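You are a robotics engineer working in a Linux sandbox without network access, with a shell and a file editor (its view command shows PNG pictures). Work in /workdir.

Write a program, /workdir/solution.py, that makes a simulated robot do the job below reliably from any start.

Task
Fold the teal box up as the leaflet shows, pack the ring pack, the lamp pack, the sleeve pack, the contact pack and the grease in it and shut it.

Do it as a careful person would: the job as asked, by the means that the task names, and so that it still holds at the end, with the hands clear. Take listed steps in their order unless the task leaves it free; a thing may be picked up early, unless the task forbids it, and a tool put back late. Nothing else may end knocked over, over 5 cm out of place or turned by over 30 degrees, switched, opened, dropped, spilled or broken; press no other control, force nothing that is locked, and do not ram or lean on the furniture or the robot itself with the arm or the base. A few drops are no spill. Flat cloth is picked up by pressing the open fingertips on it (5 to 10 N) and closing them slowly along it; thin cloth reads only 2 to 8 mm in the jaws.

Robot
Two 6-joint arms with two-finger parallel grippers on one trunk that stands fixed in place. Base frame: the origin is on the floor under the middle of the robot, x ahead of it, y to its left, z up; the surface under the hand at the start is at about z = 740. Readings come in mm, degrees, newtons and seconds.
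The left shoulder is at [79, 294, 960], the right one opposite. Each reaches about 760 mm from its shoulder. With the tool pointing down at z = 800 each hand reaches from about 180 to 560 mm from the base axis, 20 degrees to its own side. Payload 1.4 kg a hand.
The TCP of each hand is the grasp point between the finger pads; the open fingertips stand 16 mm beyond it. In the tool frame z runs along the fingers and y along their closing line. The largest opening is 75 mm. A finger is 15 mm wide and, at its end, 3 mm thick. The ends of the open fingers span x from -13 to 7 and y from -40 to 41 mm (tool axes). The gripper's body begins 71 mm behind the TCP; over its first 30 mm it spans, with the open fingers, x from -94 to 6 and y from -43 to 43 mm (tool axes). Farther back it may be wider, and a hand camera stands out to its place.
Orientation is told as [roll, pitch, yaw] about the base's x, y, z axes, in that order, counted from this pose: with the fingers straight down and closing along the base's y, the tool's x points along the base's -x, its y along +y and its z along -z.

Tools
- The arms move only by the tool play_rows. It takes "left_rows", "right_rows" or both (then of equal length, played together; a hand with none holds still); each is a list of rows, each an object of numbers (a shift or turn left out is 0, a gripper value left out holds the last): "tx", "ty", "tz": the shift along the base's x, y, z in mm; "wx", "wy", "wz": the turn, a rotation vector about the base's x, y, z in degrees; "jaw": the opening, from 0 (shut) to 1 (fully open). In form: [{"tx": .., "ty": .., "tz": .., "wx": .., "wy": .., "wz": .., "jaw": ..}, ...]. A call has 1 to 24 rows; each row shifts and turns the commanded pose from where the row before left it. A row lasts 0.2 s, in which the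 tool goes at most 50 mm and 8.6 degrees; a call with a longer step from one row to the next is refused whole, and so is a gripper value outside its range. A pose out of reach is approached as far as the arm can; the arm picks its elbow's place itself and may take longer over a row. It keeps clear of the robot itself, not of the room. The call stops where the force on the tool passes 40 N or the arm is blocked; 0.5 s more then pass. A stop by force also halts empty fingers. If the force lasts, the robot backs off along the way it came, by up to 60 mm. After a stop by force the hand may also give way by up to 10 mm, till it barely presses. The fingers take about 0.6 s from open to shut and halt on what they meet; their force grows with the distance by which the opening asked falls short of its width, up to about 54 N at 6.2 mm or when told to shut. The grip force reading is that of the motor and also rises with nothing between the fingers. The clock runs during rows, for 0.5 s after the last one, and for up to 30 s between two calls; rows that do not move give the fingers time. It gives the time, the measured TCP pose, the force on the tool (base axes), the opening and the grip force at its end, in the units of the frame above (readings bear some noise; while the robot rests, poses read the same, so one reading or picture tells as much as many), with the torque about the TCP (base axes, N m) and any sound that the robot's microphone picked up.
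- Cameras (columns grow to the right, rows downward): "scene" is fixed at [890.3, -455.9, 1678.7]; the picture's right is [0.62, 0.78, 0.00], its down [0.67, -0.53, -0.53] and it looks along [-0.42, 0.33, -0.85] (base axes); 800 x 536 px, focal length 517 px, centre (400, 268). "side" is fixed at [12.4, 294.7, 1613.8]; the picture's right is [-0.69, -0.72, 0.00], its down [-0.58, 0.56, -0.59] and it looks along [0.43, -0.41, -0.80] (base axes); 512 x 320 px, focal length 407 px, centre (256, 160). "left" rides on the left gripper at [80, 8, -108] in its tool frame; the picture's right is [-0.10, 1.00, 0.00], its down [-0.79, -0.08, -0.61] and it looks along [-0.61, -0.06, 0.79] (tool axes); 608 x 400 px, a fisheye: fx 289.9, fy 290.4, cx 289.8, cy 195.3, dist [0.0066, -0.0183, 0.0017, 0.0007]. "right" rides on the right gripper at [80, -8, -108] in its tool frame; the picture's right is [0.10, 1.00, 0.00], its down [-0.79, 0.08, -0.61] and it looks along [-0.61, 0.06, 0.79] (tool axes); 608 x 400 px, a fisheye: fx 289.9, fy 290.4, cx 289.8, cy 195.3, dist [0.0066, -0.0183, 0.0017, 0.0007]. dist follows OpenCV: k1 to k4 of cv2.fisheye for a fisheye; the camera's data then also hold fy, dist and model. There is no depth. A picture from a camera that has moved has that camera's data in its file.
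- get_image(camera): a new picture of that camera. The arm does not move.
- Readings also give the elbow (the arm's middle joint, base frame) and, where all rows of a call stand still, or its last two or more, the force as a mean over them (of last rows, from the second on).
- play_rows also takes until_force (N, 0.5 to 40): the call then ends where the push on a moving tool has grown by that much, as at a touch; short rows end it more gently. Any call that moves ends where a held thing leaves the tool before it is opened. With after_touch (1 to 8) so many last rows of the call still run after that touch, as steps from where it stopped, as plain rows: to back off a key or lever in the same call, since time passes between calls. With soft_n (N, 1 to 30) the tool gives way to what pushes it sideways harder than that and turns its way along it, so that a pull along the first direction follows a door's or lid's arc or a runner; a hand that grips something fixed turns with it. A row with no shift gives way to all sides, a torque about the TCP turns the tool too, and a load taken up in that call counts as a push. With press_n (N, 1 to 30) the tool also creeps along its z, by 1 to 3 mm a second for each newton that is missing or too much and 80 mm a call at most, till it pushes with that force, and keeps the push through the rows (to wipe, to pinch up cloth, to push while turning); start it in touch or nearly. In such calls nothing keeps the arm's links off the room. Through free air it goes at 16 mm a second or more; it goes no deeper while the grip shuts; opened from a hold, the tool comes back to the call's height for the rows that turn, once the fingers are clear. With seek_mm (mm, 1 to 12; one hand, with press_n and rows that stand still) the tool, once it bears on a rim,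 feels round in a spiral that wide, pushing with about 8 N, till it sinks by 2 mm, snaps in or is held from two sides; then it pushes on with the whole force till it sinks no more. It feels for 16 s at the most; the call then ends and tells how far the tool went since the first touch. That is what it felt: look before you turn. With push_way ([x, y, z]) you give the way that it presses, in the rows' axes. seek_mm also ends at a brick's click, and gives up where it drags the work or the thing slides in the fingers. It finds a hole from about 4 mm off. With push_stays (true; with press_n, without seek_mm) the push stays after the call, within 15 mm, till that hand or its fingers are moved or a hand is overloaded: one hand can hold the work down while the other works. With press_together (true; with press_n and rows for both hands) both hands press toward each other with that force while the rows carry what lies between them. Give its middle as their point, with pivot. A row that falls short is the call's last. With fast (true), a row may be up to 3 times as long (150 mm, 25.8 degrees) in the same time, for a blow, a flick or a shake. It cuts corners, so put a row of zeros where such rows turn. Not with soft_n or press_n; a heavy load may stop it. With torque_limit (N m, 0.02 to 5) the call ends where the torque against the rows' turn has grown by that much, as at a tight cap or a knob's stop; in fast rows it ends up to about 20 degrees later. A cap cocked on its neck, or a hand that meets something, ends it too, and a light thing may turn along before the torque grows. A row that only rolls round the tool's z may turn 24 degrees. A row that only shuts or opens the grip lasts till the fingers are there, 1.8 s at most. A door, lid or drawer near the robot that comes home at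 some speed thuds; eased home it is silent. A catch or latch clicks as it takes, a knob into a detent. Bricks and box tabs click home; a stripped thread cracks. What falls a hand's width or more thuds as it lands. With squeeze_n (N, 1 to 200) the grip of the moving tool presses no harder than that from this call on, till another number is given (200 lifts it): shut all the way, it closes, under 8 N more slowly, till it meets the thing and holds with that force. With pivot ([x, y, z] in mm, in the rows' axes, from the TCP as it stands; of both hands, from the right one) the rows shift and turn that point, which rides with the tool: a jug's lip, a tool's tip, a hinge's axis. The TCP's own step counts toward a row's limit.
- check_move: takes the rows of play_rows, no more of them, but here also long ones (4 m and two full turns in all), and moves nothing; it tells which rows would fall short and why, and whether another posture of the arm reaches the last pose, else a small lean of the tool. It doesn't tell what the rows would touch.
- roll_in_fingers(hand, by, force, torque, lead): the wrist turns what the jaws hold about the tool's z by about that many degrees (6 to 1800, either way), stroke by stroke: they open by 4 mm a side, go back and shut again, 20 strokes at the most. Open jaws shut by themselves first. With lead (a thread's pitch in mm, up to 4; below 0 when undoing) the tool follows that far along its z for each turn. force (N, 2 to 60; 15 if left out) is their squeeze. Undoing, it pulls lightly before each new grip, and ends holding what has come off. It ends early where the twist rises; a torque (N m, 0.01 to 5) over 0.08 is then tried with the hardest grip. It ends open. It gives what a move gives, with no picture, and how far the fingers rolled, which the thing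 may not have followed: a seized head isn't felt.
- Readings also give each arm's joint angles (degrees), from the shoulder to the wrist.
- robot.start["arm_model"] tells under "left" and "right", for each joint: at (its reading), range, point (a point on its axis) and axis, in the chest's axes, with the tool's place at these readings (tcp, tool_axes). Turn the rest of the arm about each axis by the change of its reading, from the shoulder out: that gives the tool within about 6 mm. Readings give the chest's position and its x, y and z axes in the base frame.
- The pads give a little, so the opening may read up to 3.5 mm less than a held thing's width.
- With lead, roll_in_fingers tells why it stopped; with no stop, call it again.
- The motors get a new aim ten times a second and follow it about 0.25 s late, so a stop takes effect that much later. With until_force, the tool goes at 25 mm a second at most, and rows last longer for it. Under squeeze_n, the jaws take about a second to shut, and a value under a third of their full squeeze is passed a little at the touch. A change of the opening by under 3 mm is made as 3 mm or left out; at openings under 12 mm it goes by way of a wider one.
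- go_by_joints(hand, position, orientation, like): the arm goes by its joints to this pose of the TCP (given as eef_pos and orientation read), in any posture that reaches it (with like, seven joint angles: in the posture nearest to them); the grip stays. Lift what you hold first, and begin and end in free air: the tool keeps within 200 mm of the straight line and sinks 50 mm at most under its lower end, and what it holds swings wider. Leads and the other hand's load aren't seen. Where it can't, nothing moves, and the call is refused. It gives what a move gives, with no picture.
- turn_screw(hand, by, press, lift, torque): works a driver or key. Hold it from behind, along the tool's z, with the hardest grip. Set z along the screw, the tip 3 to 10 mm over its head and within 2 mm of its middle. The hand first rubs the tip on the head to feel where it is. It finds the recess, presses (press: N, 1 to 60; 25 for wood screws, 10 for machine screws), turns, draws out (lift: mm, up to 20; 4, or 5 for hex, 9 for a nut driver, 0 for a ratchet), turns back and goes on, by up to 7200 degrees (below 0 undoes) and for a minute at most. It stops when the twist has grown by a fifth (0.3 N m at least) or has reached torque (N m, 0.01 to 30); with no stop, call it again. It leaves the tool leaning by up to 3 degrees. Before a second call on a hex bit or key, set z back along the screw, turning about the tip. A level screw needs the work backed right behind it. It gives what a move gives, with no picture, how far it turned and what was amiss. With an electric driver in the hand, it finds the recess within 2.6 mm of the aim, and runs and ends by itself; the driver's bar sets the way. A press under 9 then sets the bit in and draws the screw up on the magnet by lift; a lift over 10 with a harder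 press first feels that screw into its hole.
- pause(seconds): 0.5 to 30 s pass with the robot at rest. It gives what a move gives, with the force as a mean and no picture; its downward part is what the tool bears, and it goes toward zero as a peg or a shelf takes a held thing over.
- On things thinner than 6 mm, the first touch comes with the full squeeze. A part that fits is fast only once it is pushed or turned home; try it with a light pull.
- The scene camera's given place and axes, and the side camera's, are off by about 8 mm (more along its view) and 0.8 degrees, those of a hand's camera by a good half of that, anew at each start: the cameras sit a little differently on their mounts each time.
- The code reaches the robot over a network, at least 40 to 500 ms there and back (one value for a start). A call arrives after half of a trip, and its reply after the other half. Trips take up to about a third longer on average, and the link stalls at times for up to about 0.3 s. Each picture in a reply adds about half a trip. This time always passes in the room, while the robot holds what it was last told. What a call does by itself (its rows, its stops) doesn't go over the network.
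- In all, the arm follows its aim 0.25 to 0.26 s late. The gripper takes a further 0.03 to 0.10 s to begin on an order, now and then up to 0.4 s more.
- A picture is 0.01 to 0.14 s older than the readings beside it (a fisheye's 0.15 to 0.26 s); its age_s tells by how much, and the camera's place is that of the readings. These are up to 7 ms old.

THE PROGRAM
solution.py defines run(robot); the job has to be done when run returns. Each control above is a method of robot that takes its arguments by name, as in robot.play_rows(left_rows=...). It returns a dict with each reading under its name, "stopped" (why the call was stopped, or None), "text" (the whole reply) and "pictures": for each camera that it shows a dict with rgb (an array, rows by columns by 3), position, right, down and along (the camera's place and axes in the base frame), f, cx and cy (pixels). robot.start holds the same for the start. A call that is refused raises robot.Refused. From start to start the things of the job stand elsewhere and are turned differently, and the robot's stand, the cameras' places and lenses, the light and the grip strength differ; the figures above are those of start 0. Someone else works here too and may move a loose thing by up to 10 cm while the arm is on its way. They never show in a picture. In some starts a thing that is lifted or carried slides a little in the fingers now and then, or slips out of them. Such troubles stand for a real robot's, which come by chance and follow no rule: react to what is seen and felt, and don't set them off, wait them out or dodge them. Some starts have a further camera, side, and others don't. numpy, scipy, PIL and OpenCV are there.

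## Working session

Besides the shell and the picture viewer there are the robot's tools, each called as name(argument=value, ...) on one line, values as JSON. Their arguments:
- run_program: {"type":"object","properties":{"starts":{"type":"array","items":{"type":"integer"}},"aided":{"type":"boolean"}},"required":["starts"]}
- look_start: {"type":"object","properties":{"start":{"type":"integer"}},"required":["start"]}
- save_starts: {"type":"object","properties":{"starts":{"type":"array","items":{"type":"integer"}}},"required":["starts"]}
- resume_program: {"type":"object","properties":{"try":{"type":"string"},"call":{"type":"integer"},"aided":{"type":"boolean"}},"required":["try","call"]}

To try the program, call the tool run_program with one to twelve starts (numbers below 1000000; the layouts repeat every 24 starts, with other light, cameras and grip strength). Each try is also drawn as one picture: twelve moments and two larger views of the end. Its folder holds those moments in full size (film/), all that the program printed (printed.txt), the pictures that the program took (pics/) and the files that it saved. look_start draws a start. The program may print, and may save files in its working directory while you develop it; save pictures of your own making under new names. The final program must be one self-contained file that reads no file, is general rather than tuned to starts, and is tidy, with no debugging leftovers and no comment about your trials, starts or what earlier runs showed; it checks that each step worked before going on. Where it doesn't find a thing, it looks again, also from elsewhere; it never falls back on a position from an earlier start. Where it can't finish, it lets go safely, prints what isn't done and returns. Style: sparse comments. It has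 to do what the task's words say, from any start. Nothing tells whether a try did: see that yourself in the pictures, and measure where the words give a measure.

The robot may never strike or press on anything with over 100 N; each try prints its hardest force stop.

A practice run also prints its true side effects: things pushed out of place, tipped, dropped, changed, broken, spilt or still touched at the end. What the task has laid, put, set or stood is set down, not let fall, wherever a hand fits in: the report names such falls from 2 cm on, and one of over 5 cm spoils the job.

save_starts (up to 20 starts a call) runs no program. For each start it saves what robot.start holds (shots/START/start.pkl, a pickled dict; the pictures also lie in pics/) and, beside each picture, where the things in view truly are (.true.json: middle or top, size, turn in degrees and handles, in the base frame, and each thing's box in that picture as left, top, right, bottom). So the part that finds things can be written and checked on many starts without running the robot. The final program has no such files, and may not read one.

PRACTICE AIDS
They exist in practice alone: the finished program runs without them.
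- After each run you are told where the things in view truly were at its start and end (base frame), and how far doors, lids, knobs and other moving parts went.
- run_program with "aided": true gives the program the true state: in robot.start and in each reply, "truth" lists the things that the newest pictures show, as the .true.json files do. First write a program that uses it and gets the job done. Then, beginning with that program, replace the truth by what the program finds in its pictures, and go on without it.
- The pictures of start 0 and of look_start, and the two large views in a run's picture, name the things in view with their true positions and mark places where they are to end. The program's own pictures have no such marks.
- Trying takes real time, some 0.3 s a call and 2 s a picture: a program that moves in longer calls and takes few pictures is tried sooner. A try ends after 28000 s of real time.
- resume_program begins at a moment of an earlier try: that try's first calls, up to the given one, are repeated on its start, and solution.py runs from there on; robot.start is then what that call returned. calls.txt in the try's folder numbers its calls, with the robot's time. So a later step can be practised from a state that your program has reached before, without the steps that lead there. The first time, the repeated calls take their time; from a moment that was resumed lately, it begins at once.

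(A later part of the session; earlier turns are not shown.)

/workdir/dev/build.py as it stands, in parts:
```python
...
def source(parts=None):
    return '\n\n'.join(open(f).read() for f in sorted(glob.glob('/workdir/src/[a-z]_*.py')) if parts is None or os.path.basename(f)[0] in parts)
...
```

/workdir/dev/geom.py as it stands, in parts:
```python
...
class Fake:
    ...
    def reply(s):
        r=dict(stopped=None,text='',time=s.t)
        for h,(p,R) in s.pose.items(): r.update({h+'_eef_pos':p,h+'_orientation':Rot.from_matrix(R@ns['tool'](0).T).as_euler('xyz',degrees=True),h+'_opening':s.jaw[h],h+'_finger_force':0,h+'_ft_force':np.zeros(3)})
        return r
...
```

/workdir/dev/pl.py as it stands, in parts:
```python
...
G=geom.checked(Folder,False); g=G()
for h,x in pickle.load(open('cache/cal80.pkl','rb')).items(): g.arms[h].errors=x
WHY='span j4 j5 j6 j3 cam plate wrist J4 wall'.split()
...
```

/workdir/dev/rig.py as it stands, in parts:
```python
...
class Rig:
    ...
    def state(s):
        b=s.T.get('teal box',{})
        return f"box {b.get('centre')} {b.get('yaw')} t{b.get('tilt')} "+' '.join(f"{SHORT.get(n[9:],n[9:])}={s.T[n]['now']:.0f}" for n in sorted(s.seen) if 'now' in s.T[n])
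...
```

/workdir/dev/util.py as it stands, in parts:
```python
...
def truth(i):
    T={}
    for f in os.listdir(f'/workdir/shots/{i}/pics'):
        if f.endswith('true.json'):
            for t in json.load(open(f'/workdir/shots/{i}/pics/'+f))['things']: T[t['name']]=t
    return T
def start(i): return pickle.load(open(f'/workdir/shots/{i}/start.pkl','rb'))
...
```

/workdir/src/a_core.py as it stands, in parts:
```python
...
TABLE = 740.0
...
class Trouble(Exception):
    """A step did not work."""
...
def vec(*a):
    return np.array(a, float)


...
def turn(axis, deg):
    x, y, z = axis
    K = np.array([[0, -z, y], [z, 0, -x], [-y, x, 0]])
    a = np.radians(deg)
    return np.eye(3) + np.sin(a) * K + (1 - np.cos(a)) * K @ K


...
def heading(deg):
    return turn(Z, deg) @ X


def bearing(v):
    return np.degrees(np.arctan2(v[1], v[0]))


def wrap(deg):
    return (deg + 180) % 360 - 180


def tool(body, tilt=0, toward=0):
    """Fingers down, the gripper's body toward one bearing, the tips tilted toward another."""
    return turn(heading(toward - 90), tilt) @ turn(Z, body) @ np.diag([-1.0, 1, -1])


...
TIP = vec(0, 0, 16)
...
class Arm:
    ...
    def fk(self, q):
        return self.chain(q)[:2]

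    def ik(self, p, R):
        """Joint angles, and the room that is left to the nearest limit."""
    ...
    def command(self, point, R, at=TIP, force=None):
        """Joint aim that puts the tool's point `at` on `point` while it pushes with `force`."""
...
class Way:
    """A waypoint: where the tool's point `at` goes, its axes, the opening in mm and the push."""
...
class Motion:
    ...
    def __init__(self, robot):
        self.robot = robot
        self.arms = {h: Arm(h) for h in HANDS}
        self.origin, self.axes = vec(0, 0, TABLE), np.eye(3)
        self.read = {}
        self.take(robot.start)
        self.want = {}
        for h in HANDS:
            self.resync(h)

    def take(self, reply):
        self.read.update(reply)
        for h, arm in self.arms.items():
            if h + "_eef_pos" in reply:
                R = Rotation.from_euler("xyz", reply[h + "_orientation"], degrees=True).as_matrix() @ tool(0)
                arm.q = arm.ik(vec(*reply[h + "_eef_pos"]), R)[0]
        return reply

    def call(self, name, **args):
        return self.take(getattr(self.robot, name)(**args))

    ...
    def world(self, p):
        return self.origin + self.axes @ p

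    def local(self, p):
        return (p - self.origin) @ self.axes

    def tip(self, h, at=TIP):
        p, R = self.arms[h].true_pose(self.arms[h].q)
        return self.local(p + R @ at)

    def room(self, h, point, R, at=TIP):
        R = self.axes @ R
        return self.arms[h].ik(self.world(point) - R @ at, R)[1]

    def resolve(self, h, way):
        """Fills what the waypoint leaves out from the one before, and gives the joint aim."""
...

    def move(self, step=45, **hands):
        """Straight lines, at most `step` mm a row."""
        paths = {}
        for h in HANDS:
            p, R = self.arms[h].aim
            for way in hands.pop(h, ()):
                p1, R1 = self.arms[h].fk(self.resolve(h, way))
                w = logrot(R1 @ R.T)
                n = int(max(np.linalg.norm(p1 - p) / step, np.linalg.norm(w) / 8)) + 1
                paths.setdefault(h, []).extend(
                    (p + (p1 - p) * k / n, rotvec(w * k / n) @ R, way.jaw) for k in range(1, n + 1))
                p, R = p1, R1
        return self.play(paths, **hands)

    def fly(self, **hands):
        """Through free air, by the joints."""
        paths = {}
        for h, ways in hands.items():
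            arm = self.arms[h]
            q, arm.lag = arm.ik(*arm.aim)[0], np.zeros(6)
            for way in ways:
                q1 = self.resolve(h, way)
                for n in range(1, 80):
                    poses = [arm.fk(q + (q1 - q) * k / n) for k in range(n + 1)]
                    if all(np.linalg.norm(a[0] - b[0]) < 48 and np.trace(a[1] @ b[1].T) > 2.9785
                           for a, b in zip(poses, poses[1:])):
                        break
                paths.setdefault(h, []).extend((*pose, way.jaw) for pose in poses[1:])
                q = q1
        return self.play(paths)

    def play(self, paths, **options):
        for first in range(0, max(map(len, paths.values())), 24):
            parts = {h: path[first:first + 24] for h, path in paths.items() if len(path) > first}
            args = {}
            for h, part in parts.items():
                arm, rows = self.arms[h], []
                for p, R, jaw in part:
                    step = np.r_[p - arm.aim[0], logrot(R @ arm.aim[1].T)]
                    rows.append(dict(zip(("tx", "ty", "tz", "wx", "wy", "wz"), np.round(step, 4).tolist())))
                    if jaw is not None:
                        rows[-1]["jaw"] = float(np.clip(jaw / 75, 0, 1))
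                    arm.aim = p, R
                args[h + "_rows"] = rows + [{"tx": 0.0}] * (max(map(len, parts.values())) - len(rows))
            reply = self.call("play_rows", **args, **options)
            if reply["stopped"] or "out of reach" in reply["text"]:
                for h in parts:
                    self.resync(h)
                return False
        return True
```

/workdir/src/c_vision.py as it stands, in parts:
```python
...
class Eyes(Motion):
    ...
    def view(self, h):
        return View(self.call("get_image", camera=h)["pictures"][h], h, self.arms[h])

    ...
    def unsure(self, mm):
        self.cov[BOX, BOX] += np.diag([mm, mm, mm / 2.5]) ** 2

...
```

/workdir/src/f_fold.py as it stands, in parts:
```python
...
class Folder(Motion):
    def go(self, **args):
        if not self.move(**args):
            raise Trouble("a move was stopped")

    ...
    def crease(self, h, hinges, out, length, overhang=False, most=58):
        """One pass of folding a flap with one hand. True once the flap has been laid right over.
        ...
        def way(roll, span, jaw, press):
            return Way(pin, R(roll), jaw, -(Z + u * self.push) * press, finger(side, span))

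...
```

View /workdir/view/a.png

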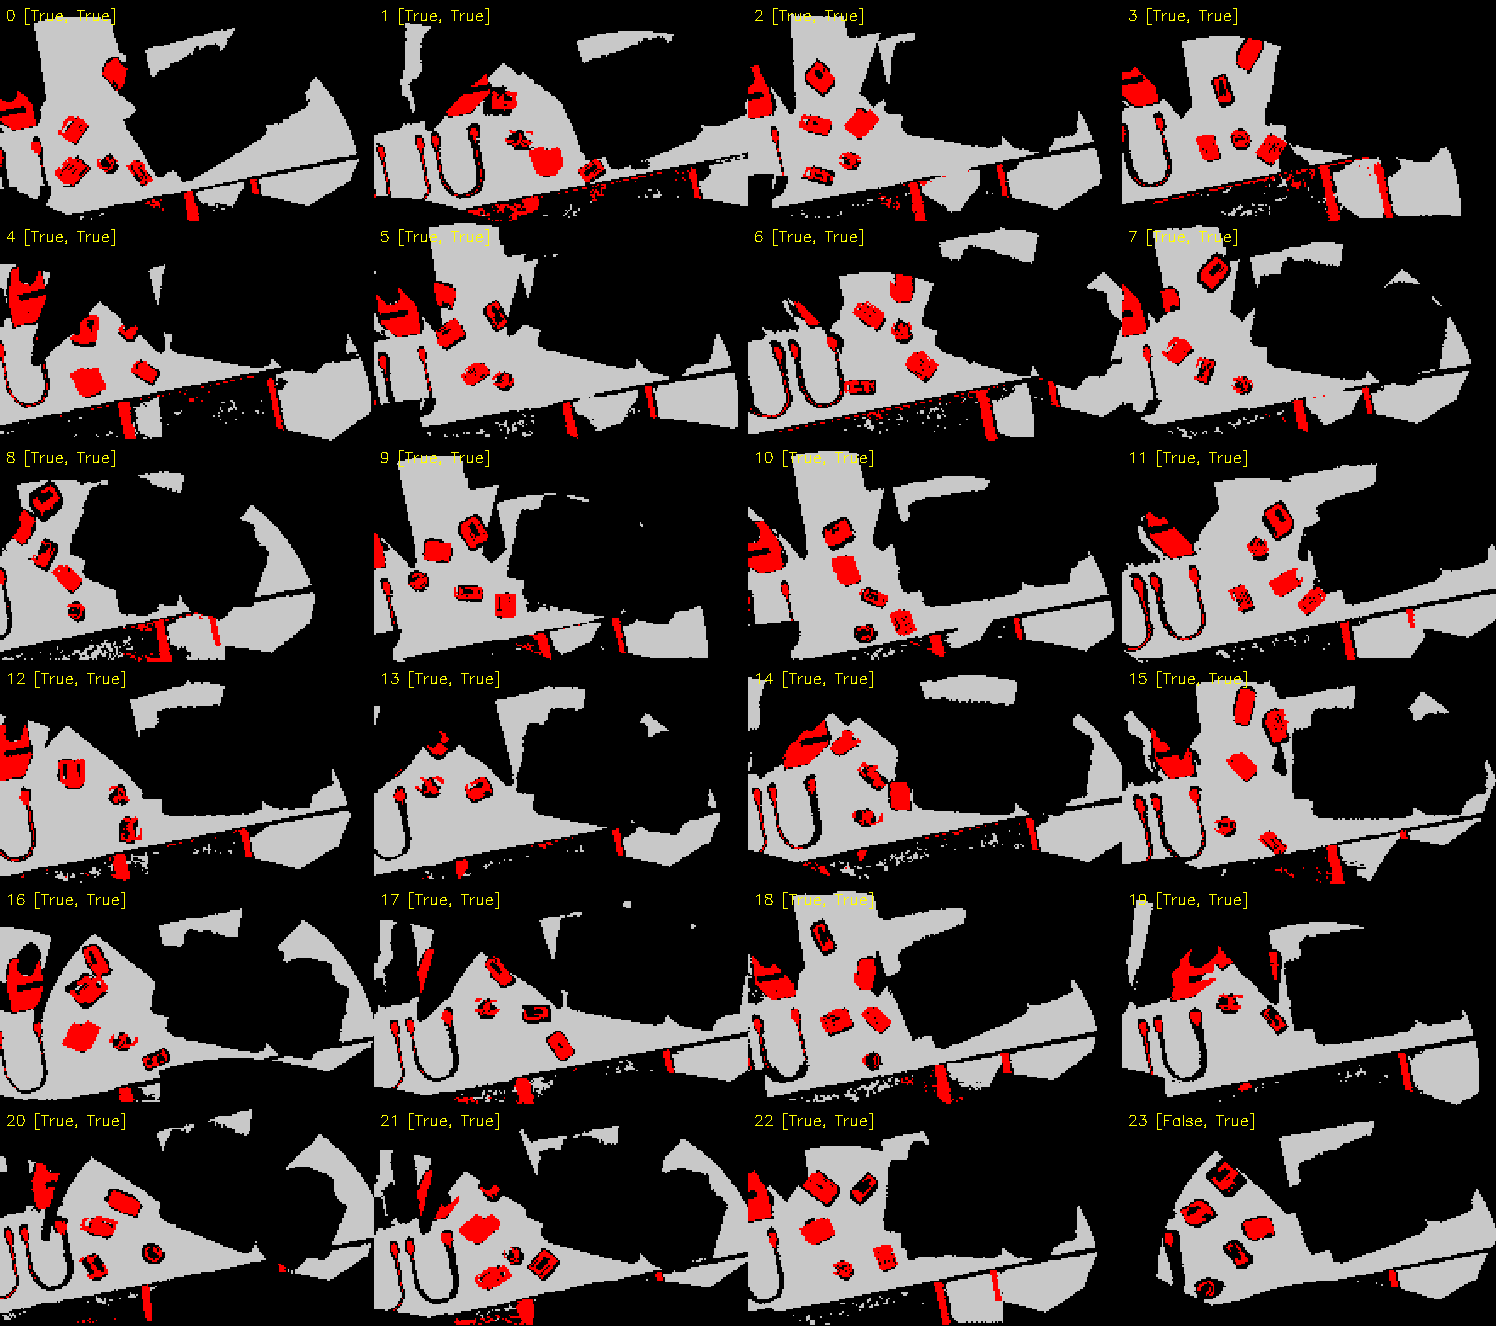

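```bash
cd /workdir; python3 - <<'E'
import pickle,glob,re,collections
C=collections.Counter()
for f in glob.glob('runs/0[1-6]*/log.pkl'):
    try: log,_=pickle.load(open(f,'rb'))
    except Exception as e: continue
    for r in log:
        if not isinstance(r,dict) or 'text' not in r: continue
        for l in r['text'].split('\n'):
            if l and not re.match(r'(time|left_|right_|chest|taken)',l): C[('S ' if r['stopped'] else '- ')+re.sub(r'-?[\d.]+','#',l)[:260]]+=1
for k,v in C.most_common(45): print(v,k)
E
```

```text
1284 - right joints allow a turn about the tool's z of: [#, #]
876 - left joints allow a turn about the tool's z of: [#, #]
32 - stops so far: #
17 - right hand out of reach, approached as far as the arm can: row # (row #: joint # at its end (# is at the shoulder); short by # mm and # degrees)
11 - right hand out of reach, approached as far as the arm can: row # (row #: the arm would meet the other arm; short by # mm and # degrees)
9 S right joints allow a turn about the tool's z of: [#, #]
7 S stops so far: #
6 S left joints allow a turn about the tool's z of: [#, #]
6 S stops so far: #, the hardest at # N
6 - left hand out of reach, approached as far as the arm can: row # (row #: joint # at its end (# is at the shoulder); short by # mm and # degrees)
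6 - left hand out of reach, approached as far as the arm can: row # (row #: the arm would meet the other arm; short by # mm and # degrees)
4 S stopped in row # (right hand): the force on the tool passed its limit at # N (the readings are from after the stop); the commanded pose is now the measured one
3 S stopped in row # (right hand): the arm was blocked (hand on something outside); the commanded pose is now the measured one
3 - left hand out of reach, approached as far as the arm can: row # (row #: the arm would meet the robot's body; short by # mm and # degrees)
2 S stopped in row # (left hand): the force on the tool passed its limit at # N (the readings are from after the stop); the commanded pose is now the measured one
2 S stopped in row # (left hand): the arm was blocked (hand on something outside); the commanded pose is now the measured one
2 - right hand out of reach, approached as far as the arm can: row # (row #: the arm would meet the robot's body; short by # mm and # degrees)
2 - the left forearm leant on something, up to # N
2 - the right forearm leant on something, up to # N
2 S stopped in row # (left hand): the held thing left the tool; the commanded pose is now the measured one
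2 S the right forearm leant on something, up to # N
2 S stopped in row # (right hand): the arm was blocked; the commanded pose is now the measured one
1 - heard: click, click
```

```bash
cd /workdir; rm src/f_fold.py; cat > src/d_hands.py <<'E'
# ---------------------------------------------------------------- small moves

HULL = np.array([(x, y, -71) for x in (-94, 6) for y in (-43, 43)] + [(102, y, z) for y in (-26, 26) for z in (-90, -130)])


def finger(side, jaw):
    return TIP + Y * side * jaw / 2


def astride(out, body, roll, pitch):
    """Jaws closing along bearing `out`; roll lifts the outer finger, pitch leans along the crease."""
    return turn(heading(out - 90), roll) @ tool(out + body, pitch, out + 90)


def landing(p):
    return [Way(p + Z * 14), Way(p + Z * 7), Way(p + Z), Way(p - Z * 4)]


class Hands(Eyes):
    def radial(self, h, p):
        d = (self.world(p) - self.arms[h].base) @ self.axes
        return bearing(d), np.hypot(d[0], d[1])

    def lean(self, h, p):
        a, r = self.radial(h, p)
        return tool(a, np.clip((r - 350) / 6.5, -8, 42), a)

    def ease(self, h, way):
        """Room of a waypoint to the joints' limits and to the table."""
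        arm, R, p = self.arms[h], self.axes @ way.R, self.world(way.point)
        aim = arm.fk(arm.command(p, R, way.at, None if way.force is None else self.axes @ way.force))
        tcp = p - R @ way.at
        return min(arm.ik(*aim)[1], arm.ik(tcp, R)[1] - 3, (HULL @ R[2]).min() + tcp[2] - TABLE - 12)

    def easiest(self, h, options, points):
        """Of (cost, tool axes) pairs, the axes that best reach all the points."""
        best = -np.inf, None
        for cost, R in sorted(options, key=lambda o: o[0]):
            if 9 - cost > best[0]:
                score = min(9, *(self.ease(h, Way(p, R, at=TIP)) for p in points)) - cost
                best = max(best, (score, R), key=lambda b: b[0])
        return best[1]

    def placed(self, p, R, jaw=None):
        """A waypoint given in the robot's frame."""
        return Way(self.local(p), self.axes.T @ R, jaw, at=TIP)

    def park(self, *hands):
        self.fly(**{h: [self.placed(vec(330, -330 * self.arms[h].sign, 920), tool(20 * self.arms[h].sign))] for h in hands})

    def opening(self, h):
        return self.read[h + "_opening"]

    def shut_jaws(self, h, force=200):
        self.go(**{h: [Way(jaw=0)] * 6}, squeeze_n=force)
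        self.arms[h].lag = np.zeros(6)
        return self.opening(h)

    def hold(self, h, p, R, press):
        self.fly(**{h: [Way(p + Z * 85, R, 0, at=TIP)]})
        self.go(**{h: landing(p) + [Way(p, force=-Z * press)]}, step=20)

    def rise(self, *hands, to=105):
        self.go(**{h: [Way(), Way(self.tip(h) * [1, 1, 0] + Z * max(to, self.tip(h)[2]), at=TIP)] for h in hands}, step=35)

    def urge(self, h, way, u, extra=0, within=2.5, most=35):
        """Aims beyond the waypoint, along u, till the soft arm has got there."""
        for _ in range(4):
            self.go(**{h: [Way(way.point + u * extra, way.R, way.jaw, way.force, way.at)]}, step=10)
            short = (way.point - self.tip(h, self.want[h].at)) @ u
            if short < within or extra == most:
                break
            extra = min(extra + short * 1.1, most)
        return extra

    def look(self, h, moved=0):
        self.unsure(moved)
        return self.fit(self.view(h), rough=moved > 15)

    def offset(self, x, y, yaw):
        return self.local(vec(x, y, TABLE)), wrap(yaw - self.state[BOX][2])
E
python3 - <<'E'
s=open('/workdir/src/a_core.py').read()
s=s.replace('''    def move(self, step=45, **hands):''','''    def go(self, step=45, **hands):''')
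s=s.replace("        return self.play(paths, **hands)\n","        self.play(paths, **hands)\n").replace("        return self.play(paths)\n","        self.play(paths)\n")
s=s.replace('''                return False
        return True''','''                raise Trouble(reply["stopped"] or "a pose was out of reach")''')
s=s.replace('''    def room(self, h, point, R, at=TIP):
        R = self.axes @ R
        return self.arms[h].ik(self.world(point) - R @ at, R)[1]

''','')
s=s.replace('''        self.read = {}
''','''        self.read, self.clicks = {}, 0
''').replace('''        return self.take(getattr(self.robot, name)(**args))''','''        reply = getattr(self.robot, name)(**args)
        self.clicks += reply["text"].count("click")
        return self.take(reply)''')
open('/workdir/src/a_core.py','w').write(s)
E
cat > dev/r1.py <<'E'
import build,time,sys,pickle; from util import *
exec(build.source('abcd')); np.set_printoptions(precision=0,suppress=True,linewidth=200)
class R: pass
r=R(); r.start=start(8); g=Hands(r); g.put(0,0,0)
for h,x in pickle.load(open('cache/cal80.pkl','rb')).items(): g.arms[h].errors=x
for i in range(24):
    T=truth(i); o=''
    for n in GOODS:
        p=vec(*T[n]['centre'][:2],6); yaw=T[n]['yaw']; best={}
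        for kind,aheads in (('w',[yaw,yaw+180]),('w15',[yaw+a+b for a in(0,180) for b in(-15,15)]),('w30',[yaw+a+b for a in(0,180) for b in(-30,30)]),('l',[yaw+90,yaw-90])):
            if n=='grease': aheads=range(0,360,30)
            best[kind]=max((min(6,*(g.ease('left',Way(p+Z*u,tool(a,pi,a),at=TIP)) for u in(0,45))),-abs(pi)) for a in aheads for pi in range(-14,50,7))
            if best[kind][0]>=3 and best[kind][1]>=-35: break
        if kind!='w' or best['w'][0]<3: o+=f" {n[:4]}{p[:2]} r={g.radial('left',p)[1]:.0f} "+' '.join(f"{k}:{v[0]:.0f}/{-v[1]}" for k,v in best.items())+' |'
    if o: print(i,o)
E
cd dev; python3 r1.py
```

```text
1  cont[575. -65.] r=631 w:-4/42 w15:3/42 w30:5/42 l:-11/42 |
3  lamp[629.  75.] r=612 w:5/42 w15:5/42 w30:5/42 l:-43/35 |
6  lamp[593.  -9.] r=616 w:5/42 w15:5/42 w30:5/42 l:-13/49 |
11  ring[553. -11.] r=583 w:-7/42 w15:5/42 w30:6/35 |
12  lamp[689. 244.] r=631 w:-5/42 w15:1/42 w30:5/42 l:-10/42 |
13  ring[543. 123.] r=514 w:-3/35 w15:6/14 |
14  ring[683.  53.] r=670 w:-9/42 w15:-5/42 w30:-6/42 l:-54/49 |
15  ring[597.  -6.] r=618 w:-10/42 w15:2/42 w30:5/42 l:2/42 | lamp[647.  90.] r=623 w:5/42 w15:5/42 w30:5/42 l:-50/14 |
17  ring[604.  41.] r=603 w:-29/49 w15:-10/42 w30:3/42 l:6/35 |
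19  lamp[668.  81.] r=646 w:-51/49 w15:-27/49 w30:-13/49 l:0/42 |
20  ring[700. 116.] r=666 w:-21/49 w15:-13/49 w30:-7/42 l:-13/49 |
```

```bash
cd /workdir && ls && ls src dev && wc -l src/*.py
```

```text
dev
geo.py
pics
runs
shots
solution.py
src
src_old_ctx9
start0
view
dev:
__pycache__
aik.py
brief.py
build.py
cache
cal.pkl
cal.py
cal2.py
cal3.py
cal4.py
calib.py
clash.py
col.py
e1.py
e2.py
e3.py
e4.py
ev.py
exp.py
flat.py
geom.py
kin.py
lay.py
mont.py
p_.py
pl.py
r1.py
reach.py
rect.npy
rect.py
rig.py
rig2.py
s1.py
s2.py
s3.py
scan.py
stiff.py
stub.py
t.py
t2.py
t3.py
t4.py
top.py
top2.py
util.py
v1.py
v2.py
v3.py
v4.py

src:
a_core.py
b_model.py
c_vision.py
d_hands.py
  253 src/a_core.py
   76 src/b_model.py
  248 src/c_vision.py
   81 src/d_hands.py
  658 total
```

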